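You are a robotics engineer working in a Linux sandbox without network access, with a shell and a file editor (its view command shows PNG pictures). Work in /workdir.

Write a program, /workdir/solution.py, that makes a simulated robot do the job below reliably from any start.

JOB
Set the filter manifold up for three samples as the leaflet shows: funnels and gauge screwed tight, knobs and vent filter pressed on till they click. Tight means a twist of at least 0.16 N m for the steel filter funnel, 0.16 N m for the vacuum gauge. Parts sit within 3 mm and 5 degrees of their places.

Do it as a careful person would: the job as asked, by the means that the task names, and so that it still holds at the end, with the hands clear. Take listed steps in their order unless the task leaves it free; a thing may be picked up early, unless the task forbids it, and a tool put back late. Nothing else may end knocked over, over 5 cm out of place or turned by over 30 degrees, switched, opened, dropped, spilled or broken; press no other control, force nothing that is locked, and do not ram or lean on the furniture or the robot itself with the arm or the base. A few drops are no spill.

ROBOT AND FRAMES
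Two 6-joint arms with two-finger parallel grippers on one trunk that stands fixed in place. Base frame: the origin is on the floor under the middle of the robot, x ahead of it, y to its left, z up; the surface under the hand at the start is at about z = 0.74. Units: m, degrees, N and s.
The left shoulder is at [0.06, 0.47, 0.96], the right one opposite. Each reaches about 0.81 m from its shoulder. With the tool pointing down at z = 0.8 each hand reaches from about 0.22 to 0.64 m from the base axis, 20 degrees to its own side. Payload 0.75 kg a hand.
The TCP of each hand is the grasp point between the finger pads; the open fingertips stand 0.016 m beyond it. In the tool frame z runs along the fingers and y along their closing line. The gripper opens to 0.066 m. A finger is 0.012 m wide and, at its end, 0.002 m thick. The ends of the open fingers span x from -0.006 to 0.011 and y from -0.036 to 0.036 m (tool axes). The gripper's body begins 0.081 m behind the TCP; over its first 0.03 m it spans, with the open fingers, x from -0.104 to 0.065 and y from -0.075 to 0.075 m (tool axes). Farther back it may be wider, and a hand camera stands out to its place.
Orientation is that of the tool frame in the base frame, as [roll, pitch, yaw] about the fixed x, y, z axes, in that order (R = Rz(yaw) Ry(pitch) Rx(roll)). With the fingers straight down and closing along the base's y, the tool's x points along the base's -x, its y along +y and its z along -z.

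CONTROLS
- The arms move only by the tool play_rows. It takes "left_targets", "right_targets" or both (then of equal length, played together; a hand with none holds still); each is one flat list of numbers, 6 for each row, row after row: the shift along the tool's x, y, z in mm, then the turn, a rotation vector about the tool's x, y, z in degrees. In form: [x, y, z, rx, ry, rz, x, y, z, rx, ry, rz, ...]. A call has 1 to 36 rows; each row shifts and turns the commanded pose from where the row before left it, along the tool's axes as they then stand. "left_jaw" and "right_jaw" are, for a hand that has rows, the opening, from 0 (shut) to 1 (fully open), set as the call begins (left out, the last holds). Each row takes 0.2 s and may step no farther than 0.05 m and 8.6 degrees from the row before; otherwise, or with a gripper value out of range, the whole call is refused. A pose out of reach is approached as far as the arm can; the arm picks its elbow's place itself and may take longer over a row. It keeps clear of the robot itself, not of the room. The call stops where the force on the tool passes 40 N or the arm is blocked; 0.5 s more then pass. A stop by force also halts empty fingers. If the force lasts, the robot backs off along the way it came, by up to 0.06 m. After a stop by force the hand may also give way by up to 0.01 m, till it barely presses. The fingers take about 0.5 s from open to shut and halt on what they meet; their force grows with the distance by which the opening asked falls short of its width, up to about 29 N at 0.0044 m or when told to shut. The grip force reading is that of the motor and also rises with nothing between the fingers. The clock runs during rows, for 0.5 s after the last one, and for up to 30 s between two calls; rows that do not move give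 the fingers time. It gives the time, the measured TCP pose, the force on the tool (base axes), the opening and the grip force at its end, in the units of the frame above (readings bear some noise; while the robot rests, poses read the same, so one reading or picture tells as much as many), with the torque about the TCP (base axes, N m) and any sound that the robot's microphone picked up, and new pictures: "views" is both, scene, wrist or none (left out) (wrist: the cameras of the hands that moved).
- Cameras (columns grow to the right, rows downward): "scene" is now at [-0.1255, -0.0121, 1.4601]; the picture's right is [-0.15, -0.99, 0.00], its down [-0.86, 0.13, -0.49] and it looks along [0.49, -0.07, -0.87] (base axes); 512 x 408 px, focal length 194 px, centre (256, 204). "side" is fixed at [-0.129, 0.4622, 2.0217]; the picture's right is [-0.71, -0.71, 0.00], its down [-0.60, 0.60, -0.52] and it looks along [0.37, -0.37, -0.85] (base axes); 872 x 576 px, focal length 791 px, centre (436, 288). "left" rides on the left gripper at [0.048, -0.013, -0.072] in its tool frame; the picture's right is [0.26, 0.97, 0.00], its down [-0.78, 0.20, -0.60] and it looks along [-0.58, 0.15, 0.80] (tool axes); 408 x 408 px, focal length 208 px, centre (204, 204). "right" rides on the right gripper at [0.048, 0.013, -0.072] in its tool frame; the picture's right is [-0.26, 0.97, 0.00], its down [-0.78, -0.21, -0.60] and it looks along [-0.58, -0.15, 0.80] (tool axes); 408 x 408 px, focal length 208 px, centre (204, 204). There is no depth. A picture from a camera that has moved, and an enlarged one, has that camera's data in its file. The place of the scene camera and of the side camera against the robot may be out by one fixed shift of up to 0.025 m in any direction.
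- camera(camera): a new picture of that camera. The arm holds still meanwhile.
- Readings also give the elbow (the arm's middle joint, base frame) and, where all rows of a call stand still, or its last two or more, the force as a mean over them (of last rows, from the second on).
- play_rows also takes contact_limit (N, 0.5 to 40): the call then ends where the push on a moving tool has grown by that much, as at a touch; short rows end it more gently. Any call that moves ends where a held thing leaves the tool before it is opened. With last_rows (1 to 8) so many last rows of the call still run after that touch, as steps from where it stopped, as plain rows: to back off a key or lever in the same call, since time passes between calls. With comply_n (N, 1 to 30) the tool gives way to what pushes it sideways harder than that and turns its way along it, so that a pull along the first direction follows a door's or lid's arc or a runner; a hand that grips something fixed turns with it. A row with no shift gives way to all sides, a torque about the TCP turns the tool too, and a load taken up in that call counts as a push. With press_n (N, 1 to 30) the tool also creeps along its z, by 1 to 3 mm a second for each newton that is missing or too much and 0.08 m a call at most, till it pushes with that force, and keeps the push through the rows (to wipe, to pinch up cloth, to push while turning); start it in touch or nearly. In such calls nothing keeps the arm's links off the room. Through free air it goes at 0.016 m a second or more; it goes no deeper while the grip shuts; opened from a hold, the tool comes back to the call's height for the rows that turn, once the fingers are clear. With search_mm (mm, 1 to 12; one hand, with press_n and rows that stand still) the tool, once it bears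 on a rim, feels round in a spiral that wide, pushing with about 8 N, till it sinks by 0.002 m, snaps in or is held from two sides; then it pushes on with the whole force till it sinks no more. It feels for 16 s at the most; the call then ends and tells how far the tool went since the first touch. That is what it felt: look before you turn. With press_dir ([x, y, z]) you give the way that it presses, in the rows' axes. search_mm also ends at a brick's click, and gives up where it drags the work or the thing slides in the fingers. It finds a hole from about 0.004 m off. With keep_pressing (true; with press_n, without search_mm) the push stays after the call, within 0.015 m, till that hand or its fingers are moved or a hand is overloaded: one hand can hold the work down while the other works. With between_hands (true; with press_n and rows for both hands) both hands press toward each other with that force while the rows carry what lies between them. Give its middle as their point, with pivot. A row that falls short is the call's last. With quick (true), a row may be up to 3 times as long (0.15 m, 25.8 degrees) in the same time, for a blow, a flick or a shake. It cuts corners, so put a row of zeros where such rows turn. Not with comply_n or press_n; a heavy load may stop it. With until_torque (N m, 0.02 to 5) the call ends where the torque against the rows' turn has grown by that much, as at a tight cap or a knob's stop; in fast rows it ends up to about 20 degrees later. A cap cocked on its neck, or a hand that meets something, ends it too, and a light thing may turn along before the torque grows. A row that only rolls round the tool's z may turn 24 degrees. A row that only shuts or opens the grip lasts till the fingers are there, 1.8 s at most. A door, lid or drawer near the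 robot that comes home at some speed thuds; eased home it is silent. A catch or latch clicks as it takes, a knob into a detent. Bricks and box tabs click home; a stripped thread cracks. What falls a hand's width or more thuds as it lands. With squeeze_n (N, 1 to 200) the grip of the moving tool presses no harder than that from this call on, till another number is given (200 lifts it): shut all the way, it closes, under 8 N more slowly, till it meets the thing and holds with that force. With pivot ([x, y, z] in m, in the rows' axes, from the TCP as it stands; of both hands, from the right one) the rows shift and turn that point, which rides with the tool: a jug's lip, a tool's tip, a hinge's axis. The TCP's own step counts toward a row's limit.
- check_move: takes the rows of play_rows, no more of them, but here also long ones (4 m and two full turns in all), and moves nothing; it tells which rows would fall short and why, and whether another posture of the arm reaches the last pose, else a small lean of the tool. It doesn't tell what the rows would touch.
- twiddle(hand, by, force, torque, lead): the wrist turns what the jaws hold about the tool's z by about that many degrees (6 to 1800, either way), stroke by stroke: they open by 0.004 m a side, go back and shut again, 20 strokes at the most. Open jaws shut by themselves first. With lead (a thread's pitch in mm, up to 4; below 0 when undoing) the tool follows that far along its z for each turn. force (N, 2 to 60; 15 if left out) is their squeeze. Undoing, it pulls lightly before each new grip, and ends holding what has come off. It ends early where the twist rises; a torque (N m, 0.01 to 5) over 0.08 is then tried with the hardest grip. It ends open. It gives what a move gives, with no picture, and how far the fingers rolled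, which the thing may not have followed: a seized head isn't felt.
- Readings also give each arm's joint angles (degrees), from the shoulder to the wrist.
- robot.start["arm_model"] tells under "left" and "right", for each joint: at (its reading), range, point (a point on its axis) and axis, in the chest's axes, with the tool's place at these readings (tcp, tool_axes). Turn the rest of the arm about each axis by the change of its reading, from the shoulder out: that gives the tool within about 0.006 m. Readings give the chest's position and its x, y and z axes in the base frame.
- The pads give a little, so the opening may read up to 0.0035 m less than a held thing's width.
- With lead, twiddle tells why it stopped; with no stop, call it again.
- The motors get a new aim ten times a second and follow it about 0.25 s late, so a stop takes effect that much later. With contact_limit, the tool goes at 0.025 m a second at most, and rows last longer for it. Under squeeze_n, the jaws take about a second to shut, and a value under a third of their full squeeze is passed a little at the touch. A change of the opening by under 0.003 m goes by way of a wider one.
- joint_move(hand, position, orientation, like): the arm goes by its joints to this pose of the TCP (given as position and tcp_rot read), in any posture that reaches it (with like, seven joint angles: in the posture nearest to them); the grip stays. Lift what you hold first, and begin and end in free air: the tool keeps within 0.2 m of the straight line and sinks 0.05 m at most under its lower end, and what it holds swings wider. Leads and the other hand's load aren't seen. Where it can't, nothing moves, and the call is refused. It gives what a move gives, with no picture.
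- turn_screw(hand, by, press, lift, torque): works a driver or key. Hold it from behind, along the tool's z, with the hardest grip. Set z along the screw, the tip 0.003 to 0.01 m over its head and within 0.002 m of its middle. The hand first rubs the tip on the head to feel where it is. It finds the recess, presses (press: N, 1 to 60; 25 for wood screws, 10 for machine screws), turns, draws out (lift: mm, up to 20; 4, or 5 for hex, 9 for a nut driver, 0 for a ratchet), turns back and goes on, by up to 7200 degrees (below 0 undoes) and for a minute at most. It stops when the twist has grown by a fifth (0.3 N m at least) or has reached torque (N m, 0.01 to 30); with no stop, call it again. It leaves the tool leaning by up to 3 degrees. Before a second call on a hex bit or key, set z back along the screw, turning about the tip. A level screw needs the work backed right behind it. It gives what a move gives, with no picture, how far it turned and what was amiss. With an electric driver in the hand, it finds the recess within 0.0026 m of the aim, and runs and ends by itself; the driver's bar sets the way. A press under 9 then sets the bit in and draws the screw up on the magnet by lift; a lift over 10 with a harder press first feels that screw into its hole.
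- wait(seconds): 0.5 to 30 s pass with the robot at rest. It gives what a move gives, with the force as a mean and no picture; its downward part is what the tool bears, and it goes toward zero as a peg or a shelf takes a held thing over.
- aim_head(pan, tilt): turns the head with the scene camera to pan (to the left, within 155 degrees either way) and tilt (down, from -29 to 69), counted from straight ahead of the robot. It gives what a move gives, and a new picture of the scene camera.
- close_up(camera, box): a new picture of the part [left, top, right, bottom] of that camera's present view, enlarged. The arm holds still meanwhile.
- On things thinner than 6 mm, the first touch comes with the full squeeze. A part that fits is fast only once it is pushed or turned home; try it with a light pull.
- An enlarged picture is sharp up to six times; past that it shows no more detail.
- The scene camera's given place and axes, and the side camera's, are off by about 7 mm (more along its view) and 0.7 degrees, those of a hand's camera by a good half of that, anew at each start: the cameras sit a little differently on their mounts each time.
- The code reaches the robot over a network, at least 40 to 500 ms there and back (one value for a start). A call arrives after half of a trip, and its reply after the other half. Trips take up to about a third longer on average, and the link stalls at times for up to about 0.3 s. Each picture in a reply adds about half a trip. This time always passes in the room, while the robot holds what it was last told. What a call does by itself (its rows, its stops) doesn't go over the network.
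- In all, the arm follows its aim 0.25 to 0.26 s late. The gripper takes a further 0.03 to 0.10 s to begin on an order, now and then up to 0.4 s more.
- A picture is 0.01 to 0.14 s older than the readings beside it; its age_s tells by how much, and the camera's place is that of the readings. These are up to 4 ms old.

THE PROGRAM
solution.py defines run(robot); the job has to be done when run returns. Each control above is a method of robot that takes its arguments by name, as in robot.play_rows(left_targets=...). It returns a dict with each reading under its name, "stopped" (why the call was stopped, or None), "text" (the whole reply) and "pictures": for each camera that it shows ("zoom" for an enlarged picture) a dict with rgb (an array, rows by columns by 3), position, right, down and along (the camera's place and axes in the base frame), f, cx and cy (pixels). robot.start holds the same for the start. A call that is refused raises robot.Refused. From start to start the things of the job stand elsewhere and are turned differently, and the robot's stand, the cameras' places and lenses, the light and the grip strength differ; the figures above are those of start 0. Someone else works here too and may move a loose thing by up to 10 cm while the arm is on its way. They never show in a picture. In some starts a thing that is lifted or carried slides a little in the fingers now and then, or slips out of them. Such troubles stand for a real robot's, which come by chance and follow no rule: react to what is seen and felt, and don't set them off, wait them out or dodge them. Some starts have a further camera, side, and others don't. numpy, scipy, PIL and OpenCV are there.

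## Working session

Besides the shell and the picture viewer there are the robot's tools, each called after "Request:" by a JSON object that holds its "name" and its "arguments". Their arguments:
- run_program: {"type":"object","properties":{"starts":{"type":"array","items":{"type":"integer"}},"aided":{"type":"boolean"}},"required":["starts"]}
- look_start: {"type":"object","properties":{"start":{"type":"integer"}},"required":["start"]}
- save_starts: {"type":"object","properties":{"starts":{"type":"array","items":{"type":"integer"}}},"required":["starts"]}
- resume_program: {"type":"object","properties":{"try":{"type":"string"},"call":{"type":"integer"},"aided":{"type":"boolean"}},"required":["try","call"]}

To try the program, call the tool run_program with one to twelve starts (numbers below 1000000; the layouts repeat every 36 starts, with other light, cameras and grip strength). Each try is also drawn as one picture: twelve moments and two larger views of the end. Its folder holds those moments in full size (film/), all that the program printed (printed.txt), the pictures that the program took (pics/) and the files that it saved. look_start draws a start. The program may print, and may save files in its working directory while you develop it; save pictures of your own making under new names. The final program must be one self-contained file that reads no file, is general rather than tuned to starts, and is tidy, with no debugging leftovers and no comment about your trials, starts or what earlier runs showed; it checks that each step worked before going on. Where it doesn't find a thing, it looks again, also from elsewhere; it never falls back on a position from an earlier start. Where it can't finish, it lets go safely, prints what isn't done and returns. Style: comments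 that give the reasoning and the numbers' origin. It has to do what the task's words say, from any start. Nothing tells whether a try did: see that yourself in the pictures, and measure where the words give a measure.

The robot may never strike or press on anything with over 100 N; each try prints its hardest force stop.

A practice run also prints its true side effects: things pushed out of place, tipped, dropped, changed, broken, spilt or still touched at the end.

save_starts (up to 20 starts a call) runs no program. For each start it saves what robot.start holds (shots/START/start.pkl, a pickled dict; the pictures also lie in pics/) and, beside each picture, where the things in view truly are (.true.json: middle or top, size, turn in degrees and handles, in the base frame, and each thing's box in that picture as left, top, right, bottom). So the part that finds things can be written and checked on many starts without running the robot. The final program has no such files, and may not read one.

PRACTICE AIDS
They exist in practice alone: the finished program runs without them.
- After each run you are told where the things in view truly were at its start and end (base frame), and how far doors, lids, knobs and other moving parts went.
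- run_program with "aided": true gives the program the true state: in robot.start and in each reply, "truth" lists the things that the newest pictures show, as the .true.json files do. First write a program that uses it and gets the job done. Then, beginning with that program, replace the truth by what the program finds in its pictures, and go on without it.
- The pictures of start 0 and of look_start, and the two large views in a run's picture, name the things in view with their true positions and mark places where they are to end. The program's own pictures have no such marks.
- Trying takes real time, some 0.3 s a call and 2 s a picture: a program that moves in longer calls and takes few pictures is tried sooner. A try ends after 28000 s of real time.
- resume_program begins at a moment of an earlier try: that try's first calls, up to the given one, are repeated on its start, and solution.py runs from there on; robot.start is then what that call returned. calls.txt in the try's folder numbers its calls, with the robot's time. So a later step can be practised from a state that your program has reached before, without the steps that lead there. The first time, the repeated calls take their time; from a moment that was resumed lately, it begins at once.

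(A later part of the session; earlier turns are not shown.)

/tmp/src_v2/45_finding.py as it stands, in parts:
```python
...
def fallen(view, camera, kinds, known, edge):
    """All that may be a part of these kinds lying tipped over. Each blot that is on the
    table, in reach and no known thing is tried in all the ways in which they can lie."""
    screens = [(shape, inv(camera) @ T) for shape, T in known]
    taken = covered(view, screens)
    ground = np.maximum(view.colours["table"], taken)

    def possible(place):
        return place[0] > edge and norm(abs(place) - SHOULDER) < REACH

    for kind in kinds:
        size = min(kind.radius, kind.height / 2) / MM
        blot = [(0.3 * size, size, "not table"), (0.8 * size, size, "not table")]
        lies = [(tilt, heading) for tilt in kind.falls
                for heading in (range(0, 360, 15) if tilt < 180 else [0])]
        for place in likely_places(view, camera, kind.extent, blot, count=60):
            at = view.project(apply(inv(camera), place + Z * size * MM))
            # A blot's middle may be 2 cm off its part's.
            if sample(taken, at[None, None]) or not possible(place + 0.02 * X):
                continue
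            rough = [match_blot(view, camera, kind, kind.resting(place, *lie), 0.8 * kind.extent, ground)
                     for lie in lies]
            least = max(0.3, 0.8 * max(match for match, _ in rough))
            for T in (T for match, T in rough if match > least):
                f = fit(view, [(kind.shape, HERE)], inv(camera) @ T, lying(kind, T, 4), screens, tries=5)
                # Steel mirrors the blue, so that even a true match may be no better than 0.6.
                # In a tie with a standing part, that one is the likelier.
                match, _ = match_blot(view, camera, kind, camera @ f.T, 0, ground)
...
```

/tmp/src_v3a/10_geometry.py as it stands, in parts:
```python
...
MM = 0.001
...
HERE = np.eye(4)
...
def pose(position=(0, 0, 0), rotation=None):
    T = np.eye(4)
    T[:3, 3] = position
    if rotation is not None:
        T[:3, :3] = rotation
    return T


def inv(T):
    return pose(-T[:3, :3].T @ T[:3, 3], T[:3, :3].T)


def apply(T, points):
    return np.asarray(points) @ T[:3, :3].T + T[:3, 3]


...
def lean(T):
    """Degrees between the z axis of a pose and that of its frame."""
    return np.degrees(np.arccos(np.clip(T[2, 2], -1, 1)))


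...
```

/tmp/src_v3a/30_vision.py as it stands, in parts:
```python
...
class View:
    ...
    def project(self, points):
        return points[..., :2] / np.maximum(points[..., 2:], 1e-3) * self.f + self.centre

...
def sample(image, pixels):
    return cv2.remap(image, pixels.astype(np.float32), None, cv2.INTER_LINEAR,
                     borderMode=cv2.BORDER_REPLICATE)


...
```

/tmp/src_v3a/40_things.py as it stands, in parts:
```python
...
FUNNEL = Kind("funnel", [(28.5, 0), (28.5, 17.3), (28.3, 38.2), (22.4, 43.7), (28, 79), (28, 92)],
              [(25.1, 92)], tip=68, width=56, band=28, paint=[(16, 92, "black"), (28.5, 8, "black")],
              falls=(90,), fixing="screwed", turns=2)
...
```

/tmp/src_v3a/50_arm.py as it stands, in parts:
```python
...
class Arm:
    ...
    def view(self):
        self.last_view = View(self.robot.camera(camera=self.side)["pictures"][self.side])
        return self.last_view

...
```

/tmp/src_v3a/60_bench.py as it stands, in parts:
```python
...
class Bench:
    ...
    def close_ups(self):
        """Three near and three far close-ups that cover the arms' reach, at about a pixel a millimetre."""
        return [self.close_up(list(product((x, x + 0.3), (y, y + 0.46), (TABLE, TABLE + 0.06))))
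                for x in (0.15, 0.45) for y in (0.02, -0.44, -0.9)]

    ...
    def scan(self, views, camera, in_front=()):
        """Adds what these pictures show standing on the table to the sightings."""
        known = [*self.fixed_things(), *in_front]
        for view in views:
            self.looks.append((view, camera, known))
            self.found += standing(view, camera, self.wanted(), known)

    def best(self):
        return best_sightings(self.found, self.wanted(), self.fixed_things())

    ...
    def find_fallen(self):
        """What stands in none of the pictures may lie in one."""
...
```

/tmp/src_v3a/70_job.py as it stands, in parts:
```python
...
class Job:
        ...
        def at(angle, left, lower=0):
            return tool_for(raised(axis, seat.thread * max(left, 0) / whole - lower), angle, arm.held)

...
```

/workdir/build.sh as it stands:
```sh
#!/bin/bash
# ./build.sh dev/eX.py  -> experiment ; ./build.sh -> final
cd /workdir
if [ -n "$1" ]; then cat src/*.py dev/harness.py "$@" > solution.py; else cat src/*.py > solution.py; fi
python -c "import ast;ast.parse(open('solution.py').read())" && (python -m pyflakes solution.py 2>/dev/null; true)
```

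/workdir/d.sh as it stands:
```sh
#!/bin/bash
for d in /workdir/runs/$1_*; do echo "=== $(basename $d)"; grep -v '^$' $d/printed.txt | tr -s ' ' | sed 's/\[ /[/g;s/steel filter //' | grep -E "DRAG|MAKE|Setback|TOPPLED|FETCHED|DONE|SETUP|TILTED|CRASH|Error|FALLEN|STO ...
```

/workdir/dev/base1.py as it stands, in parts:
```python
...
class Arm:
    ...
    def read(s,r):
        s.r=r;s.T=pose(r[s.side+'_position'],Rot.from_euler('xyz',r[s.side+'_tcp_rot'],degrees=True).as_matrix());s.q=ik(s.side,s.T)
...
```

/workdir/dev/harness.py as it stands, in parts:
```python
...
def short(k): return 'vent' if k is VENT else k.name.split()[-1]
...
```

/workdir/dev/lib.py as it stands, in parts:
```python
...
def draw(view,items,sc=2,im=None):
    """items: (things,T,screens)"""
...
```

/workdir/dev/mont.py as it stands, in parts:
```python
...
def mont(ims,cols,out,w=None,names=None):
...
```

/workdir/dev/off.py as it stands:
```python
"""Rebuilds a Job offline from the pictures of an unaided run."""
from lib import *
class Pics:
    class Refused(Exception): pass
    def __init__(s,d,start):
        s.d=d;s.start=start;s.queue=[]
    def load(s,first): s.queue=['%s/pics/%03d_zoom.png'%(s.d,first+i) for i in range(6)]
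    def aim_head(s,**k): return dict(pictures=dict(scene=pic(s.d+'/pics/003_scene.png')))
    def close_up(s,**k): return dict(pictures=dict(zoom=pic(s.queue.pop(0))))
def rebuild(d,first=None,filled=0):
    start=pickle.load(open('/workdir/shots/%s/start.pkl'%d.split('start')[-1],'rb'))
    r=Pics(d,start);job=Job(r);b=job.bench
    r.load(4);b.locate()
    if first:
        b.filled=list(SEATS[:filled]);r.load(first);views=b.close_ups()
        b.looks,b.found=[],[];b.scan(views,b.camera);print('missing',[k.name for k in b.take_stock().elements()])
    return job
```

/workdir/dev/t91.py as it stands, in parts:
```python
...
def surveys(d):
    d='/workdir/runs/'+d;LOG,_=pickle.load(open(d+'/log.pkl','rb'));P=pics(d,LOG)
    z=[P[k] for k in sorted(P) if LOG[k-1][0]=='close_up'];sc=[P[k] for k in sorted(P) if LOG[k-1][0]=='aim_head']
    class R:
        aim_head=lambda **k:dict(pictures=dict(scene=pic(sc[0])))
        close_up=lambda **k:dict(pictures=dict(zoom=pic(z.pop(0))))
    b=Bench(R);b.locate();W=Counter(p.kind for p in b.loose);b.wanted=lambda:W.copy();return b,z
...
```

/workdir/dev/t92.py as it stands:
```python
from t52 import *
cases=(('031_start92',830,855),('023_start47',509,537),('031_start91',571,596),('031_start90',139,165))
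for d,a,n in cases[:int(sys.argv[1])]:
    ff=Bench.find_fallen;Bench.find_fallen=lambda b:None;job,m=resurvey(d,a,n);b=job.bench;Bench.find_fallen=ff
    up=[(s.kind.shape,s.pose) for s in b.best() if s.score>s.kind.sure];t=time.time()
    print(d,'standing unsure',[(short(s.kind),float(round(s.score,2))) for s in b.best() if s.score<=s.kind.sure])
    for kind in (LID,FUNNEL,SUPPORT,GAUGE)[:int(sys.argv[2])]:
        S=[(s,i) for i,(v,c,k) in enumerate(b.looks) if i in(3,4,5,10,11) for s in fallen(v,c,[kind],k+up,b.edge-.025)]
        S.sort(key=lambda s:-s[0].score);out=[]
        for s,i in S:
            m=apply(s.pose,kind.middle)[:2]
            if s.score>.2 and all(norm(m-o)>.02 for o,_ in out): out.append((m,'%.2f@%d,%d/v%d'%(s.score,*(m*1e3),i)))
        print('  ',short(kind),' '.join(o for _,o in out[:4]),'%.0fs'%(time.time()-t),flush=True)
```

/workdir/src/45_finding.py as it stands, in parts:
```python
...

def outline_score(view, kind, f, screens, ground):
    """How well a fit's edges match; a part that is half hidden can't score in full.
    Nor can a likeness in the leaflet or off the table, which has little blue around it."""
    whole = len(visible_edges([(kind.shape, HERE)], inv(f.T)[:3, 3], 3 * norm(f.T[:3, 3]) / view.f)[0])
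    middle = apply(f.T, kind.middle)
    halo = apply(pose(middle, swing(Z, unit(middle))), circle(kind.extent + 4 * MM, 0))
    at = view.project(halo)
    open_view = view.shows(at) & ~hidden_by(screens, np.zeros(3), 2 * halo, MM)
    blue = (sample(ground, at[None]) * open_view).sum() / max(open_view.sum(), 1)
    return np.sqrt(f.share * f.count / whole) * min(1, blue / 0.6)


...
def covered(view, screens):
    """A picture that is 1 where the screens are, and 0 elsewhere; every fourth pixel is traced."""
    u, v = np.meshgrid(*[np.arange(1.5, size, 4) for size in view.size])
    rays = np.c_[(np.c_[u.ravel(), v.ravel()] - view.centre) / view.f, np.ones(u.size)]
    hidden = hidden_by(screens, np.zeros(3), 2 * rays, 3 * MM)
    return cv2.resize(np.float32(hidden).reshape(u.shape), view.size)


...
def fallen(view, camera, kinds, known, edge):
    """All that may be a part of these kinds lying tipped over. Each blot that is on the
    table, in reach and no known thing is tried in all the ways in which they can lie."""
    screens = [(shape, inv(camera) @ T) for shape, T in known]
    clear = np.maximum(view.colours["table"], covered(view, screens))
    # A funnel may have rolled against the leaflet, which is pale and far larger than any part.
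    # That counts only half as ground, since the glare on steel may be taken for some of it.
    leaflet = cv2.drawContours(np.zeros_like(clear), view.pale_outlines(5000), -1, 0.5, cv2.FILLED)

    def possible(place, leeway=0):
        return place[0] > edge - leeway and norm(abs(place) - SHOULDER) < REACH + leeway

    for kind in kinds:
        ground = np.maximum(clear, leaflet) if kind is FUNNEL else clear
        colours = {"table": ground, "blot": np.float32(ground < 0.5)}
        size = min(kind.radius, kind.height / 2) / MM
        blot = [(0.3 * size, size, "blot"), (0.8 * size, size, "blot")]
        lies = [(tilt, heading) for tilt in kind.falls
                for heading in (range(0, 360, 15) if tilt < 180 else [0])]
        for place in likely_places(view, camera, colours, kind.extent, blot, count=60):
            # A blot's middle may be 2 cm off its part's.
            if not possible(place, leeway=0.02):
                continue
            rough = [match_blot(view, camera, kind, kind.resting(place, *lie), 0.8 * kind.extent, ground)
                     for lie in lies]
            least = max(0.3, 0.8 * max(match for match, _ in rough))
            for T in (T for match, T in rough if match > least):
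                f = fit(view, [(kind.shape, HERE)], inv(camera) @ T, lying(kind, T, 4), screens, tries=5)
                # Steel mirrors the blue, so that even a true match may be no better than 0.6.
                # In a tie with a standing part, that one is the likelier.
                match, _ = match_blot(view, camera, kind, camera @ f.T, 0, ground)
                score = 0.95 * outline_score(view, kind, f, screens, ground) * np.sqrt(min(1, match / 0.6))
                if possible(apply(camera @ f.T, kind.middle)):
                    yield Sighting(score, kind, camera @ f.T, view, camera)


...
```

```bash
cd /workdir; python - <<'E'
p='src/45_finding.py';s=open(p).read()
s=s.replace('''    clear = np.maximum(view.colours["table"], covered(view, screens))
''','''    taken = covered(view, screens)
''').replace("np.zeros_like(clear)","np.zeros_like(taken)").replace("That counts only half as ground,","That counts only half as table,")
s=s.replace('''        ground = np.maximum(clear, leaflet) if kind is FUNNEL else clear
        colours = {"table": ground, "blot": np.float32(ground < 0.5)}
''','''        table = np.maximum(view.colours["table"], leaflet if kind is FUNNEL else 0)
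        colours, ground = {"table": table, "blot": np.float32(table == 0)}, np.maximum(table, taken)
''')
s=s.replace('''            # A blot's middle may be 2 cm off its part's.
            if not possible(place, leeway=0.02):
''','''            at = view.project(apply(inv(camera), place + Z * size * MM))
            # A blot's middle may be 2 cm off its part's.
            if sample(taken, at[None, None]) or not possible(place, leeway=0.02):
''').replace("outline_score(view, kind, f, screens, ground) * np.sqrt(min","outline_score(view, kind, f, screens, table) * np.sqrt(min")
s=s.replace("def outline_score(view, kind, f, screens, ground):","def outline_score(view, kind, f, screens, table):").replace("blue = (sample(ground, at[None])","blue = (sample(table, at[None])")
open(p,'w').write(s)
E
cd dev; cat t87.py; cat t91.py; cat t90.py; cat t89.py
```

```text
from off import *
job=rebuild('/workdir/runs/036_start1031');b=job.bench
for first in (617,643,669):
    b.filled=list(SEATS[:16]);job.robot.load(first);b.looks,b.found=[],[];b.scan(b.close_ups(),b.camera)
    t=time.time();b.find_fallen();print('t',time.time()-t)
    for s in sorted([s for s in b.found if s.kind is FUNNEL],key=lambda s:-s.score)[:3]: print(round(s.score,2),apply(s.pose,FUNNEL.middle),s.pose[:3,2])
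s=max([s for s in b.found if s.kind is FUNNEL],key=lambda s:s.score)
p=Part(FUNNEL,s.pose);job.left.errors[:2]=job.right.errors[:2]=.009;b.loose=[q for q in b.loose if q.kind is not FUNNEL]
print('  grips',[(g.arm.side,g.tilt,round(g.cost,1)) for g in job.grips_at(p,p.pose)])
cv2.imwrite('/tmp/a.png',draw(s.view,[([(FUNNEL.shape,HERE)],inv(s.camera)@s.pose,[(sh,inv(s.camera)@T) for sh,T in b.fixed_things()])])[150:600,:500])
pickle.dump(dict(M=b.manifold,edge=b.edge,walls=b.walls,cam=b.camera,loose=[(KINDS.index(p.kind),p.pose) for p in b.loose],f=s.pose),open('/tmp/c1031.pkl','wb'))
from t44 import *
def surveys(d):
    d='/workdir/runs/'+d;LOG,_=pickle.load(open(d+'/log.pkl','rb'));P=pics(d,LOG)
    z=[P[k] for k in sorted(P) if LOG[k-1][0]=='close_up'];sc=[P[k] for k in sorted(P) if LOG[k-1][0]=='aim_head']
    class R:
        aim_head=lambda **k:dict(pictures=dict(scene=pic(sc[0])))
        close_up=lambda **k:dict(pictures=dict(zoom=pic(z.pop(0))))
    b=Bench(R);b.locate();W=Counter(p.kind for p in b.loose);b.wanted=lambda:W.copy();return b,z
if __name__=='__main__':
  ims=[]
  for d,skip,n in (('040_start216',0,2),('040_start225',1,2)):
    b,z=surveys(d);del z[:6*skip]
    for k in range(n):
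        V=b.close_ups();b.looks,b.found=[],[];b.scan(V,b.camera);b.find_fallen()
        S=sorted([s for s in b.found if lean(s.pose)>10 and s.kind is FUNNEL],key=lambda s:-s.score)[:2]
        print(d,k,[(round(s.score,2),(apply(s.pose,s.kind.middle)[:2]*1e3).round().tolist()) for s in S],[(short(s.kind),round(s.score,2)) for s in b.best() if s.score<.5],flush=True)
    ims+=[draw(v,[([(p.kind.shape,HERE)],inv(b.camera)@p.pose,[]) for p in S[:1]],1) for v in V[4:]]
  mont(ims,4,sys.argv[1],380)
from lib import *
for d in sorted(glob.glob('/workdir/runs/036_*')):
    v=View(pic(sorted(glob.glob(d+'/pics/00[1-9]_scene.png'))[0]))
    pale=cv2.morphologyEx(np.uint8(v.rgb.min(2)>150),cv2.MORPH_CLOSE,np.ones((3,3)))
    cs=[c for c in cv2.findContours(pale,0,1)[0] if cv2.contourArea(c)>2000 and 150<c[:,0,0].mean()<350 and c[:,0,1].mean()<200]
    if not cs: print('none');continue
    q=cv2.approxPolyDP(cv2.convexHull(cs[0]),6,True)[:,0]
    if len(q)!=4: print(len(q));continue
    q=q[np.argsort(q[:,1])];top=q[:2][np.argsort(q[:2,0])];bot=q[2:][np.argsort(q[2:,0])]
    a,b=[on_table(v,v.told,p) for p in bot];n=np.cross(Z,unit(b-a))
    best=min((norm(v.project(apply(inv(v.told),np.array([a,b])+L*(Z*np.cos(np.radians(t))+n*np.sin(np.radians(t)))))-top),t,L) for t in range(0,45) for L in np.arange(.15,.35,.004))
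    print(d[-4:],np.round(best,2),n.round(2))
from t52 import *
d='/workdir/runs/038_start1031'
job,LOG=state(d,59);b=job.bench;p=[p for p in b.loose if p.kind is FUNNEL][0]
for name,w in (('walls of the resumed run',b.walls),('walls from the start',pickle.load(open('/tmp/c1031.pkl','rb'))['walls'])):
    b.walls=w;print(name,'nearest',cdist(p.spine(),w).min(1))
    seen=set()
    for T,g,shift in islice(drags(job.arms,p,b.posts(but=[p])),12):
        print('  ',((T-p.pose)[:2,3]*1e3).round(),(shift*1e3).round(),g.arm.side,g.tilt,g.yaw,round(g.cost,1),len(job.grips_at(p,T)))
job,m=resurvey('031_start92',830,855);b=job.bench;p=[p for p in b.loose if p.kind is LID][0]
print('92',b.manifold[:2,3],p.pose[:3,3],cdist(p.spine(),b.walls).min())
print(len(grips(job.arms,POINT,drag_ends(p,np.zeros(3))[0],b.posts(but=[p]),ROOM,TILTS)))
```

```bash
cd /workdir/dev; (timeout 570 python t92.py 4 4 > /tmp/new.txt 2>&1 &) ; timeout 200 python t87.py; timeout 300 python t91.py /tmp/b.png; sleep 200; cat /tmp/new.txt
```

```text
t 9.755743026733398
0.51 [ 0.6544 -0.0335  0.769 ] [ 0.4779 -0.8781 -0.0227]
0.51 [ 0.6545 -0.0335  0.7688] [ 0.4817 -0.876  -0.0235]
0.5 [ 0.6543 -0.0335  0.769 ] [ 0.4791 -0.8775 -0.023 ]
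t 8.717297554016113
0.52 [ 0.6544 -0.0335  0.769 ] [ 0.4786 -0.8777 -0.023 ]
0.52 [ 0.6543 -0.0335  0.7691] [ 0.479  -0.8775 -0.0229]
0.3 [ 0.6557 -0.0328  0.7684] [-0.4783  0.8767  0.052 ]
t 10.221561193466187
0.51 [ 0.6542 -0.0335  0.7691] [ 0.4788 -0.8776 -0.0224]
0.5 [ 0.6541 -0.0335  0.7691] [ 0.4799 -0.877  -0.0228]
0.32 [ 0.6556 -0.0329  0.7685] [-0.4774  0.8772  0.0519]
  grips []
040_start216 0 [(np.float64(0.52), [647.0, -337.0]), (np.float64(0.51), [647.0, -337.0])] []
040_start216 1 [(np.float64(0.51), [647.0, -337.0]), (np.float64(0.5), [647.0, -337.0])] []
040_start225 0 [(np.float64(0.48), [511.0, -416.0]), (np.float64(0.46), [512.0, -416.0])] [('funnel', np.float64(0.48))]
040_start225 1 [(np.float64(0.48), [511.0, -416.0]), (np.float64(0.48), [511.0, -416.0])] [('funnel', np.float64(0.48))]
031_start92 standing unsure []
   lid 0.33@651,55/v11 0.26@652,-2/v11 0.22@613,-229/v4 31s
   funnel  36s
   support 0.44@647,72/v10 0.34@635,-305/v4 0.34@636,-22/v10 0.31@680,-794/v5 75s
   gauge 0.27@413,-789/v5 85s
023_start47 standing unsure []
   lid 0.34@696,-493/v5 0.27@671,-436/v5 0.27@702,-513/v4 0.20@721,-505/v4 28s
   funnel 0.52@683,-460/v4 0.29@683,-439/v5 0.28@676,-389/v5 0.26@696,-419/v5 38s
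   support 0.42@241,224/v10 0.37@435,-902/v5 0.37@241,316/v10 0.36@241,282/v10 79s
   gauge 0.29@232,125/v10 0.28@674,-428/v4 0.23@231,323/v10 0.21@228,355/v10 88s
031_start91 standing unsure []
   lid 0.24@664,-425/v11 24s
   funnel  25s
   support 0.43@454,-161/v4 0.35@453,-347/v5 0.34@645,-432/v4 0.32@453,-253/v4 55s
   gauge  61s
031_start90 standing unsure []
   lid 0.28@634,-372/v11 0.27@633,-304/v11 0.26@634,-278/v11 0.24@655,-380/v5 29s
   funnel  32s
   support 0.35@639,-385/v4 0.35@528,473/v10 0.32@641,-78/v4 0.32@662,-887/v5 68s
   gauge  75s
   gauge 0.22@393,-35/v4 0.21@650,-71/v4 0.20@390,-354/v4 122s
```

```bash
cd /workdir/dev; timeout 570 python t88.py
```

```text
== 1031
[(array([654., -34., 769.]), array([ 0.48, -0.88, -0.02]))]
  drag [-14.  25.   0.] right 60 60 22.3 1s
  drag [-14.  25.   0.] right 48 60 18.0 1s
  plan 25.8 left 135 7.0
== 023_start47
[(array([ 684., -461.,  768.]), array([ 0.15, -0.99, -0.03]))]
  drag [-28.  -4.   0.] right -33 -165 10.1 3s
  drag [-28.  -4.   0.] right -22 -135 6.1 1s
  plan 23.7 right -110 8.9
== 031_start90
[(array([ 334., -312.,  749.]), array([ 0.05, -0.07, -1.  ]))]
  drag [ -0. -12.   0.] right -22 -180 16.4 6s
  drag [-12.   0.   0.] right 22 75 13.6 4s
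  drag [-12.   0.   0.] right -22 -105 12.0 3s
  drag [ 0. 12.  0.] right 12 0 8.0 1s
  plan 34.3 right 135 10.2
== 031_start92
[(array([651.,  55., 766.]), array([ 0.76, -0.03,  0.65]))]
  none 4s
== 031_start93
[(array([ 383., -180.,  749.]), array([-0.,  0.,  1.]))]
  none 2s
== 031_start58
[(array([253.,  96., 758.]), array([ 0.  ,  0.1 , -0.99]))]
  none 33s
```

```bash
cd /workdir; grep -n "DRAG\|MAKE\|nudge\|drag" dev/harness.py; ./build.sh dev/e15.py
```

```text
104:after(Job,'make_room',lambda r,job,part:r and print('#%d t=%.0f MAKE ROOM'%(SPY.n,SPY.t),short(r[4].kind),r[4].pose[:2,3]*1e3,'->',r[3][:2,3]*1e3,r[1].arm.side,r[1].tilt))
105:before(Job,'nudge',lambda job,part,g,shift:print('#%d t=%.0f DRAG'%(SPY.n,SPY.t),short(part.kind),apply(part.pose,part.kind.middle)*1e3,part.pose[:3,2]*100,'by',shift*1e3,g.arm.side,g.tilt,g.yaw,round(g.cost,1)))
106:after(Job,'nudge',lambda r,job,part,g,shift:print('#%d DRAGGED to'%SPY.n,apply(part.pose,part.kind.middle)*1e3,part.pose[:3,2]*100,'F',[l[2][g.arm.side+'_wrist_force'] for l in LOG[-4:-1]]))
```

Request:
{"name": "run_program", "arguments": {"starts": [219,225,227], "aided": true}}

```text
start 219: the program ran to its end; ended at 480 s after 137 calls; force stops 0; side effects: none; picture: runs/041_start219/film.png
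truly, at the start (base frame, m): steel filter support middle [0.286, -0.119, 0.746], turned -68.0 degrees; green membrane holder middle [0.515, 0.178, 0.745], turned -1.0 degrees; red seal ring middle [0.291, -0.419, 0.745], turned 135.0 degrees; funnel lid middle [0.367, -0.594, 0.753], turned -17.0 degrees; steel filter support middle [0.35, 0.246, 0.746], turned 77.0 degrees; green membrane holder middle [0.312, 0.075, 0.745], turned -122.0 degrees; red seal ring middle [0.563, -0.593, 0.745], turned -139.0 degrees; funnel lid middle [0.562, -0.414, 0.753], turned 170.0 degrees; steel filter support middle [0.395, 0.056, 0.746], turned 20.0 degrees; green membrane holder middle [0.337, 0.333, 0.745], turned 71.0 degrees; red seal ring middle [0.281, -0.505, 0.745], turned 9.0 degrees; funnel lid middle [0.69, -0.496, 0.753], turned 65.0 degrees; steel filter funnel middle [0.567, -0.142, 0.786], turned -47.0 degrees; yellow valve knob middle [0.5, -0.499, 0.749], turned -128.0 degrees; steel filter funnel middle [0.567, 0.054, 0.786], turned -129.0 degrees; yellow valve knob middle [0.403, -0.758, 0.749], turned 103.0 degrees
truly, at the end (base frame, m): steel filter support middle [0.286, -0.119, 0.746], turned -68.0 degrees; green membrane holder middle [0.515, 0.178, 0.745], turned -1.0 degrees; red seal ring middle [0.291, -0.419, 0.745], turned 135.0 degrees; funnel lid middle [0.367, -0.594, 0.753], turned -17.0 degrees; steel filter support middle [0.35, 0.246, 0.746], turned 77.0 degrees; green membrane holder middle [0.312, 0.075, 0.745], turned -122.0 degrees; red seal ring middle [0.563, -0.593, 0.745], turned -139.0 degrees; funnel lid middle [0.562, -0.414, 0.753], turned 170.0 degrees; steel filter support middle [0.395, 0.056, 0.746], turned 20.0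 degrees; green membrane holder middle [0.337, 0.333, 0.745], turned 71.0 degrees; red seal ring middle [0.281, -0.505, 0.745], turned 9.0 degrees; funnel lid middle [0.69, -0.496, 0.753], turned 65.0 degrees; steel filter funnel middle [0.544, -0.3, 0.786], turned 12.0 degrees; yellow valve knob middle [0.5, -0.499, 0.749], turned -128.0 degrees; steel filter funnel middle [0.567, 0.054, 0.786], turned -129.0 degrees; yellow valve knob middle [0.403, -0.758, 0.749], turned 103.0 degrees

start 225: the program ran to its end; ended at 496 s after 129 calls; force stops 0; side effects: none; picture: runs/041_start225/film.png
truly, at the start (base frame, m): steel filter support middle [0.573, -0.047, 0.746], turned -5.0 degrees; green membrane holder middle [0.279, -0.257, 0.745], turned 146.0 degrees; red seal ring middle [0.423, -0.691, 0.745], turned -63.0 degrees; funnel lid middle [0.566, -0.298, 0.753], turned -34.0 degrees; steel filter support middle [0.336, 0.154, 0.746], turned 72.0 degrees; green membrane holder middle [0.603, 0.089, 0.745], turned 6.0 degrees; red seal ring middle [0.684, -0.637, 0.745], turned 6.0 degrees; funnel lid middle [0.514, -0.543, 0.753], turned 174.0 degrees; steel filter support middle [0.269, 0.133, 0.746], turned -84.0 degrees; green membrane holder middle [0.525, 0.231, 0.745], turned 11.0 degrees; red seal ring middle [0.38, -0.517, 0.745], turned 20.0 degrees; funnel lid middle [0.434, -0.786, 0.753], turned 20.0 degrees; steel filter funnel middle [0.352, 0.038, 0.786], turned -91.0 degrees; yellow valve knob middle [0.269, -0.578, 0.749], turned 27.0 degrees; steel filter funnel middle [0.477, 0.113, 0.786], turned -6.0 degrees; yellow valve knob middle [0.354, -0.705, 0.749], turned 88.0 degrees
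truly, at the end (base frame, m): steel filter support middle [0.573, -0.047, 0.746], turned -5.0 degrees; green membrane holder middle [0.279, -0.257, 0.745], turned 146.0 degrees; red seal ring middle [0.423, -0.691, 0.745], turned -63.0 degrees; funnel lid middle [0.629, -0.314, 0.753], turned -35.0 degrees; steel filter support middle [0.336, 0.154, 0.746], turned 72.0 degrees; green membrane holder middle [0.603, 0.089, 0.745], turned 6.0 degrees; red seal ring middle [0.684, -0.637, 0.745], turned 6.0 degrees; funnel lid middle [0.514, -0.543, 0.753], turned 174.0 degrees; steel filter support middle [0.269, 0.133, 0.746], turned -84.0 degrees; green membrane holder middle [0.525, 0.231, 0.745], turned 11.0 degrees; red seal ring middle [0.38, -0.517, 0.745], turned 20.0 degrees; funnel lid middle [0.434, -0.786, 0.753], turned 20.0 degrees; steel filter funnel middle [0.352, 0.038, 0.786], turned -91.0 degrees; yellow valve knob middle [0.269, -0.578, 0.749], turned 27.0 degrees; steel filter funnel middle [0.477, 0.113, 0.786], turned -6.0 degrees; yellow valve knob middle [0.354, -0.705, 0.749], turned 88.0 degrees

start 227: the program ran to its end; ended at 430 s after 124 calls; force stops 0; side effects: none; picture: runs/041_start227/film.png
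truly, at the start (base frame, m): steel filter support middle [0.349, -0.074, 0.746], turned -22.0 degrees; green membrane holder middle [0.502, 0.129, 0.745], turned 17.0 degrees; red seal ring middle [0.544, -0.549, 0.745], turned -133.0 degrees; funnel lid middle [0.61, -0.378, 0.753], turned 117.0 degrees; steel filter support middle [0.362, 0.061, 0.746], turned -133.0 degrees; green membrane holder middle [0.661, 0.182, 0.745], turned -161.0 degrees; red seal ring middle [0.323, -0.451, 0.745], turned -52.0 degrees; funnel lid middle [0.402, -0.802, 0.753], turned -33.0 degrees; steel filter support middle [0.369, 0.181, 0.746], turned 30.0 degrees; green membrane holder middle [0.62, -0.06, 0.745], turned 118.0 degrees; red seal ring middle [0.337, -0.521, 0.745], turned -5.0 degrees; funnel lid middle [0.426, -0.609, 0.753], turned -113.0 degrees; steel filter funnel middle [0.458, 0.015, 0.786], turned -122.0 degrees; yellow valve knob middle [0.477, -0.758, 0.749], turned -38.0 degrees; steel filter funnel middle [0.588, 0.038, 0.786], turned -151.0 degrees; yellow valve knob middle [0.522, -0.683, 0.749], turned 176.0 degrees
truly, at the end (base frame, m): steel filter support middle [0.349, -0.074, 0.746], turned -22.0 degrees; green membrane holder middle [0.502, 0.129, 0.745], turned 17.0 degrees; red seal ring middle [0.544, -0.549, 0.745], turned -133.0 degrees; funnel lid middle [0.61, -0.378, 0.753], turned 117.0 degrees; steel filter support middle [0.362, 0.061, 0.746], turned -133.0 degrees; green membrane holder middle [0.661, 0.182, 0.745], turned -161.0 degrees; red seal ring middle [0.323, -0.451, 0.745], turned -52.0 degrees; funnel lid middle [0.402, -0.802, 0.753], turned -33.0 degrees; steel filter support middle [0.369, 0.181, 0.746],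 turned 30.0 degrees; green membrane holder middle [0.62, -0.06, 0.745], turned 118.0 degrees; red seal ring middle [0.337, -0.521, 0.745], turned -5.0 degrees; funnel lid middle [0.426, -0.609, 0.753], turned -113.0 degrees; steel filter funnel middle [0.458, 0.015, 0.786], turned -122.0 degrees; yellow valve knob middle [0.477, -0.758, 0.749], turned -38.0 degrees; steel filter funnel middle [0.588, 0.038, 0.786], turned -151.0 degrees; yellow valve knob middle [0.522, -0.683, 0.749], turned 176.0 degrees
```

```bash
cd /workdir; ./build.sh; ./d.sh 041 190 40
```

```text
=== 041_start219
#34 TOPPLED
 TILTED funnel [0.634, -0.091, 0.768] 91
#43 t=152 DRAG funnel [624.6 -90.9 768.1] [19.3 -98.1 -2. ] by [-5.5 28. 0. ] right -33 -120 13.4
#50 DRAGGED to [624.3 -67.2 767.9] [17.2 -98.4 -4.9] F [[-2.2, -1.7, 0.5], [-1.8, -1.5, 1.3], [2.1, 1.8, -1.8]]
#50 t=200 DRAG funnel [624.3 -67.2 767.9] [17.2 -98.4 -4.9] by [-28.1 -4.9 0. ] right 48 15 15.1
Setback: the funnel is not where it was
 TILTED funnel [0.63, -0.068, 0.768] 91
#67 t=245 DRAG funnel [621. -67.8 767.9] [16.2 -98.7 -1.7] by [-28.1 -4.6 0. ] right -33 -135 15.6
#74 DRAGGED to [622.8 -67.5 768.5] [17.3 -98.4 -4.5] F [[-3.2, -2.1, -0.1], [5.1, 3.5, -2.1], [0.3, 1.5, -1.7]]
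#74 t=293 DRAG funnel [622.8 -67.5 768.5] [17.3 -98.4 -4.5] by [-28.1 -4.9 0. ] right 48 15 15.4
Setback: the funnel is not where it was
 TILTED funnel [0.63, -0.068, 0.768] 91
#90 t=334 DRAG funnel [621.4 -67.9 767.6] [16.3 -98.7 -1.5] by [-28.1 -4.6 0. ] right 48 15 15.6
#96 DRAGGED to [595.1 -72.1 767.3] [19.9 -98. -2.7] F [[-0.2, -0.9, 2.8], [3.2, 3.6, -1.9], [-0.3, 1.3, -0.9]]
#96 t=378 DRAG funnel [595.1 -72.1 767.3] [19.9 -98. -2.7] by [-27.9 -5.7 0. ] right 37 60 9.5
#102 DRAGGED to [572. -78.2 767.3] [19. -98.2 -0.9] F [[-3.1, -2.5, 1.8], [5.1, 1.9, 0.1], [0.8, 0.3, -1.8]]
#102 t=394 DRAG funnel [572. -78.2 767.3] [19. -98.2 -0.9] by [-28. -5.4 0. ] right 30 60 7.2
#108 DRAGGED to [546.8 -83. 767.3] [20.6 -97.8 -1.3] F [[-0.7, -1.0, 3.4], [4.7, 1.5, -0.9], [2.2, -0.2, -1.9]]
 FALLEN 91 -> 0
FETCHED
=== 041_start225
#45 t=140 DRAG funnel [544.1 -387.2 768.2] [-59.2 80.6 -2.5] by [23. 16.9 -0. ] right 0 60 3.2
#51 DRAGGED to [529.6 -400.9 768.8] [-64.9 76. -2.4] F [[0.0, -0.6, 5.4], [-4.6, -0.9, 3.1], [0.9, 0.7, -1.4]]
#51 t=187 DRAG funnel [529.6 -400.9 768.8] [-64.9 76. -2.4] by [21.7 18.5 -0. ] right 0 0 3.2
#57 DRAGGED to [552.8 -380.4 768.5] [-64.9 75.9 -4.8] F [[-0.6, -1.2, 7.5], [-3.8, -0.6, 2.5], [-0.1, 0.0, -2.1]]
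#57 t=201 DRAG funnel [552.8 -380.4 768.5] [-64.9 75.9 -4.8] by [21.7 18.5 -0. ] right 0 75 3.3
#63 DRAGGED to [554.7 -378.6 768.8] [-64.1 76.7 -1.9] F [[0.0, 0.2, 6.9], [-4.8, -0.9, 2.9], [0.7, 0.3, -2.5]]
#63 t=216 DRAG funnel [554.7 -378.6 768.8] [-64.1 76.7 -1.9] by [21.9 18.3 -0. ] right 0 75 3.3
#69 DRAGGED to [547.7 -383.9 769.1] [-63.1 77.6 -2. ] F [[-0.8, 0.0, 4.5], [-5.5, -1.3, 1.2], [-0.7, 0.4, -0.6]]
#69 t=229 DRAG funnel [547.7 -383.9 769.1] [-63.1 77.6 -2. ] by [22.1 18. -0. ] right 0 60 3.2
Setback in setup: the funnel is not where it was
#75 TOPPLED
 FALLEN 86 -> 90
Setback: the funnel is not where it was
 FALLEN 90 -> 90
Setback: the funnel is not where it was
 FALLEN 90 -> 90
Setback: the funnel is not where it was
 FALLEN 90 -> 90
Setback: the funnel is not where it was
=== 041_start227
#46 TOPPLED
#55 t=193 DRAG funnel [689.9 -384.1 767.4] [3.7 99.9 -2.7] by [-28.5 1.1 0. ] right -33 -150 10.3
#62 DRAGGED to [664.6 -381.9 767.5] [4.6 99.9 -2.7] F [[-4.6, -0.6, 1.9], [3.6, 0.4, -1.3], [0.2, 0.0, -2.4]]
#62 t=237 DRAG funnel [664.6 -381.9 767.5] [4.6 99.9 -2.7] by [-1.3 -28.5 0. ] right -33 135 12.7
#69 DRAGGED to [666.9 -406.2 767.1] [-7.8 99.7 -2.1] F [[-0.7, -0.6, 0.9], [6.2, 3.5, -1.8], [0.0, 0.0, -1.5]]
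#69 t=264 DRAG funnel [666.9 -406.2 767.1] [-7.8 99.7 -2.1] by [2.2 -28.4 0. ] right 30 -45 12.2
#76 DRAGGED to [670.2 -430.3 766.6] [-11.5 99.3 -1.8] F [[-0.6, 0.1, 1.0], [5.6, 2.5, -1.6], [1.3, 0.6, -1.7]]
#76 t=287 DRAG funnel [670.2 -430.3 766.6] [-11.5 99.3 -1.8] by [3.3 -28.3 0. ] right -33 135 11.6
#83 DRAGGED to [675.4 -451. 766.8] [-20.1 97.9 -1.6] F [[-3.3, -1.6, 0.7], [3.7, 2.7, -1.4], [-0.9, -0.5, -2.0]]
#83 t=309 DRAG funnel [675.4 -451. 766.8] [-20.1 97.9 -1.6] by [-27.9 -5.7 0. ] right -22 -150 7.3
#90 DRAGGED to [650.8 -454.3 767.1] [-19.7 98. -2.3] F [[-3.7, 0.8, 3.8], [4.9, 1.0, -1.6], [-0.1, 0.2, -2.0]]
#90 t=334 DRAG funnel [650.8 -454.3 767.1] [-19.7 98. -2.3] by [-27.9 -5.6 0. ] right -22 -120 5.6
#96 DRAGGED to [624.9 -459.1 767.4] [-18.8 98.2 -2.9] F [[-5.2, 0.3, 5.3], [4.9, 0.3, -1.1], [-0.3, 0.4, -2.1]]
 FALLEN 92 -> 0
FETCHED
```

```bash
cd /workdir; cmp solution.py <(cat src/*.py) && echo built; sed -n '/TOPPLED/,$p' runs/041_start225/printed.txt | grep -v '^$' | tr -s ' ' | cut -c1-170 | head -60; ls runs/041_start225/pics | grep png | tail -45 | tr '\n' ' '
```

```text
built
#75 TOPPLED
#83 missing ['funnel']
 #85 fit sight_manifold sh 0.74 n 364 sur 0.5 [ 0.1 1.1 -0.3 -0. 0. 0. ]
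 #85 fit inspect funnel sh 0.23 n 41 sur 4.2 [-3.9 2.7 0.5 3.8 -4. 0. ]
 #85 fit perched funnel sh 0.35 n 52 sur 2.8 [-4. 2.9 2. 7.3 -6.3 4.9]
#85 missing ['funnel']
#85 missing ['funnel']
#85 t=266 PLAN funnel cost 28.5 R-110 yaw -180->-180 [ 597. -361.5] via [ 532. -729.6] 
 FALLEN 86 -> 90
 #87 fit sight_part funnel sh 0.26 n 75 sur 2.1 [-3.9 1.7 -7.7 -2.8 4.8 0. ]
Setback: the funnel is not where it was
#96 missing ['funnel']
 #98 fit sight_manifold sh 0.74 n 365 sur 0.5 [-0.1 -0.1 -0.5 -0. 0. 0.1]
 #98 fit inspect funnel sh 0.18 n 40 sur 3.3 [3.7 2.9 0.5 0.5 1.8 0.5]
 #98 fit perched funnel sh 0.28 n 39 sur 2.8 [-3.2 3.9 3. 7.7 -6.4 0.9]
#98 missing ['funnel']
#98 missing ['funnel']
#98 missing ['funnel']
#98 t=328 PLAN funnel cost 23.7 R-110 yaw -180->-180 [ 594. -359.6] via [ 532. -729.6] 
 FALLEN 90 -> 90
 #100 fit sight_part funnel sh 0.30 n 87 sur 2.0 [-2. 1.9 -3. -3.2 -0.5 -0.3]
Setback: the funnel is not where it was
#109 missing ['funnel']
 #111 fit sight_manifold sh 0.74 n 355 sur 0.4 [-0. 0.1 -0.4 -0. 0. -0. ]
 #111 fit inspect funnel sh 0.18 n 34 sur 3.6 [ 4.1 2.6 -0. 2.8 1.6 -0. ]
 #111 fit perched funnel sh 0.32 n 44 sur 2.8 [-2.7 4.4 2. 7.8 -5.6 3.5]
#111 missing ['funnel']
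#111 missing ['funnel']
#111 t=389 PLAN funnel cost 24.1 R-110 yaw -180->-180 [ 594.5 -359.9] via [ 532. -729.4] 
 FALLEN 90 -> 90
 #113 fit sight_part funnel sh 0.30 n 86 sur 2.4 [-2.3 2.8 -3.5 -2.9 -0.9 0.1]
Setback: the funnel is not where it was
#122 missing ['funnel']
 #124 fit sight_manifold sh 0.76 n 366 sur 0.5 [ 0. 0.1 -0.6 -0. -0. -0. ]
 #124 fit inspect funnel sh 0.21 n 47 sur 3.5 [ 4.4 2.4 -0.1 1. 2. 0.1]
 #124 fit perched funnel sh 0.39 n 52 sur 3.4 [-4.4 2.2 1.3 8.3 -8.4 8.7]
#124 missing ['funnel']
#124 missing ['funnel']
#124 missing ['funnel']
#124 t=452 PLAN funnel cost 24.1 R-110 yaw -180->-180 [ 594.7 -360. ] via [ 532. -729.3] 
 FALLEN 90 -> 90
 #126 fit sight_part funnel sh 0.29 n 83 sur 2.0 [-1.7 2.3 -3.5 -3.4 -0.6 0.3]
Setback: the funnel is not where it was
real 472 cpu 244 robot 495.3 calls 129
069_right.png 073_right.png 076_right.png 080_right.png 083_right.png 087_right.png 090_right.png 094_right.png 097_scene.png 098_zoom.png 099_zoom.png 100_zoom.png 101_zoom.png 102_zoom.png 103_zoom.png 106_right.png 109_right.png 112_scene.png 113_zoom.png 114_zoom.png 115_zoom.png 116_zoom.png 117_zoom.png 118_zoom.png 121_right.png 124_right.png 127_scene.png 128_zoom.png 129_zoom.png 130_zoom.png 131_zoom.png 132_zoom.png 133_zoom.png 135_right.png 138_right.png 141_scene.png 142_zoom.png 143_zoom.png 144_zoom.png 145_zoom.png 146_zoom.png 147_zoom.png 149_right.png 152_right.png 155_scene.png 
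```

```bash
cd /workdir/runs/041_start225/pics; python - <<'E'
import cv2,numpy as np
ims=[cv2.imread(f) for f in ('102_zoom.png','109_right.png','124_right.png','094_right.png')]
ims=[cv2.resize(i,(int(i.shape[1]*480/i.shape[0]),480)) for i in ims]
cv2.imwrite('/tmp/a.png',np.hstack(ims))
E
```

```text
(no output)
```

View /tmp/a.png

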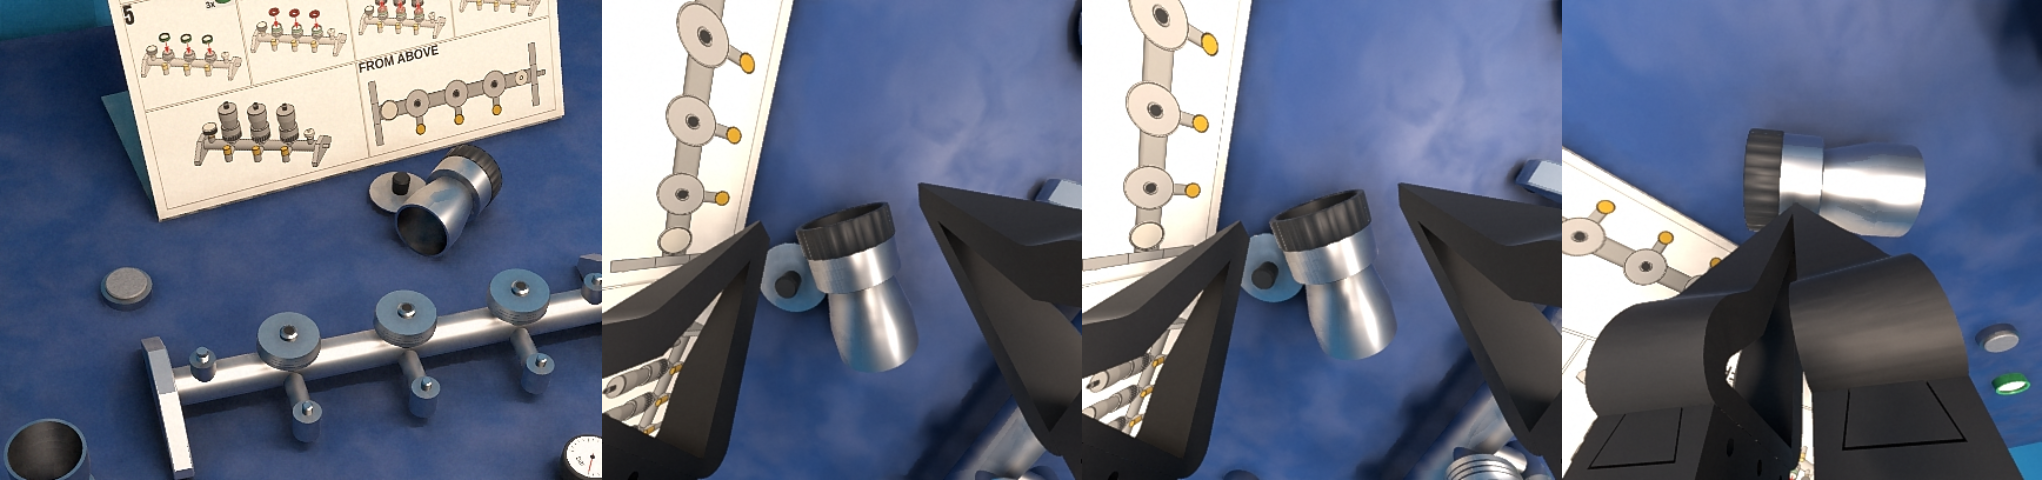

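```bash
cd /workdir/dev; sed -n 1,60p t52.py; cat > t93.py <<'E'
from t91 import *
b,z=surveys('041_start225');del z[:6]
V=b.close_ups();b.looks,b.found=[],[];b.scan(V,b.camera);b.find_fallen()
S=sorted([s for s in b.found if lean(s.pose)>10 and s.kind is FUNNEL],key=lambda s:-s.score)[:8]
for s in S: print(round(s.score,2),(apply(s.pose,s.kind.middle)*1e3).round(),s.pose[:3,2].round(2))
print([(short(s.kind),round(s.score,2)) for s in b.best()])
mont([draw(s.view,[([(s.kind.shape,HERE)],inv(b.camera)@s.pose,[])],1) for s in S[:3]],3,'/tmp/a.png',500)
E
timeout 300 python t93.py
```

```text
# re-evaluate a survey offline: scene close-ups and hand views of the calls a..n
from t44 import *
def resurvey(d,a,n):
    d='/workdir/runs/'+d;job,LOG=state(d,n);b=job.bench;P=pics(d,LOG);b.looks=[];b.found=[]
    for k in range(a,n+1):
        if k not in P: continue
        nm,kw,r=LOG[k-1]
        if nm=='close_up': b.scan([View(pic(P[k]))],b.camera)
        elif kw.get('camera') in('left','right'):
            arm=job.left if kw['camera']=='left' else job.right
            arm.note(next(l[2] for l in LOG[k-1::-1] if 'left_position' in l[2]))
            if arm.tool[2,3]>.93: b.scan([View(pic(P[k]))],arm.camera,[(fingers(arm.opening),arm.tool)])
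    b.edge=b.edge or .22;m=b.take_stock();b.find_fallen();return job,m
if __name__=='__main__':
  for d,a,n in (('025_start110',56,81),('025_start117',54,79),('023_start110',18,46),('023_start110',94,120)):
    job,m=resurvey(d,a,n);b=job.bench;out=[]
    for p in b.loose:
        if p.kind is KNOB:
            N=[s for s in b.found if s.kind is KNOB and norm(apply(s.pose,KNOB.middle)[:2]-p.pose[:2,3])<.02]
            out.append('lean %d: '%lean(p.pose)+' '.join('%.2f'%max([s.score for s in N if lo<=lean(s.pose)<hi],default=0) for lo,hi in((0,1),(40,140),(140,181))))
    print(d,len(list(m.elements())),out,flush=True)
0.56 [ 588. -354.  768.] [-0.64  0.77 -0.03]
0.55 [ 588. -354.  768.] [-0.64  0.77 -0.03]
0.47 [ 588. -354.  768.] [ 0.63 -0.77  0.04]
0.46 [ 588. -355.  767.] [ 0.63 -0.77  0.04]
0.33 [ 632. -372.  770.] [ 0.96  0.04 -0.28]
0.3 [ 628. -391.  769.] [ 0.76 -0.65  0.02]
0.29 [ 597. -324.  769.] [ 0.98  0.16 -0.07]
0.28 [ 594. -360.  767.] [ 0.68 -0.71 -0.2 ]
[('ring', np.float64(0.99)), ('ring', np.float64(0.97)), ('knob', np.float64(0.97)), ('knob', np.float64(0.97)), ('ring', np.float64(0.96)), ('knob', np.float64(0.91)), ('holder', np.float64(0.83)), ('holder', np.float64(0.76)), ('support', np.float64(0.75)), ('lid', np.float64(0.74)), ('support', np.float64(0.74)), ('support', np.float64(0.74)), ('vent', np.float64(0.73)), ('holder', np.float64(0.7)), ('gauge', np.float64(0.68)), ('lid', np.float64(0.68)), ('funnel', np.float64(0.67)), ('funnel', np.float64(0.66)), ('funnel', np.float64(0.56)), ('lid', np.float64(0.41))]
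```

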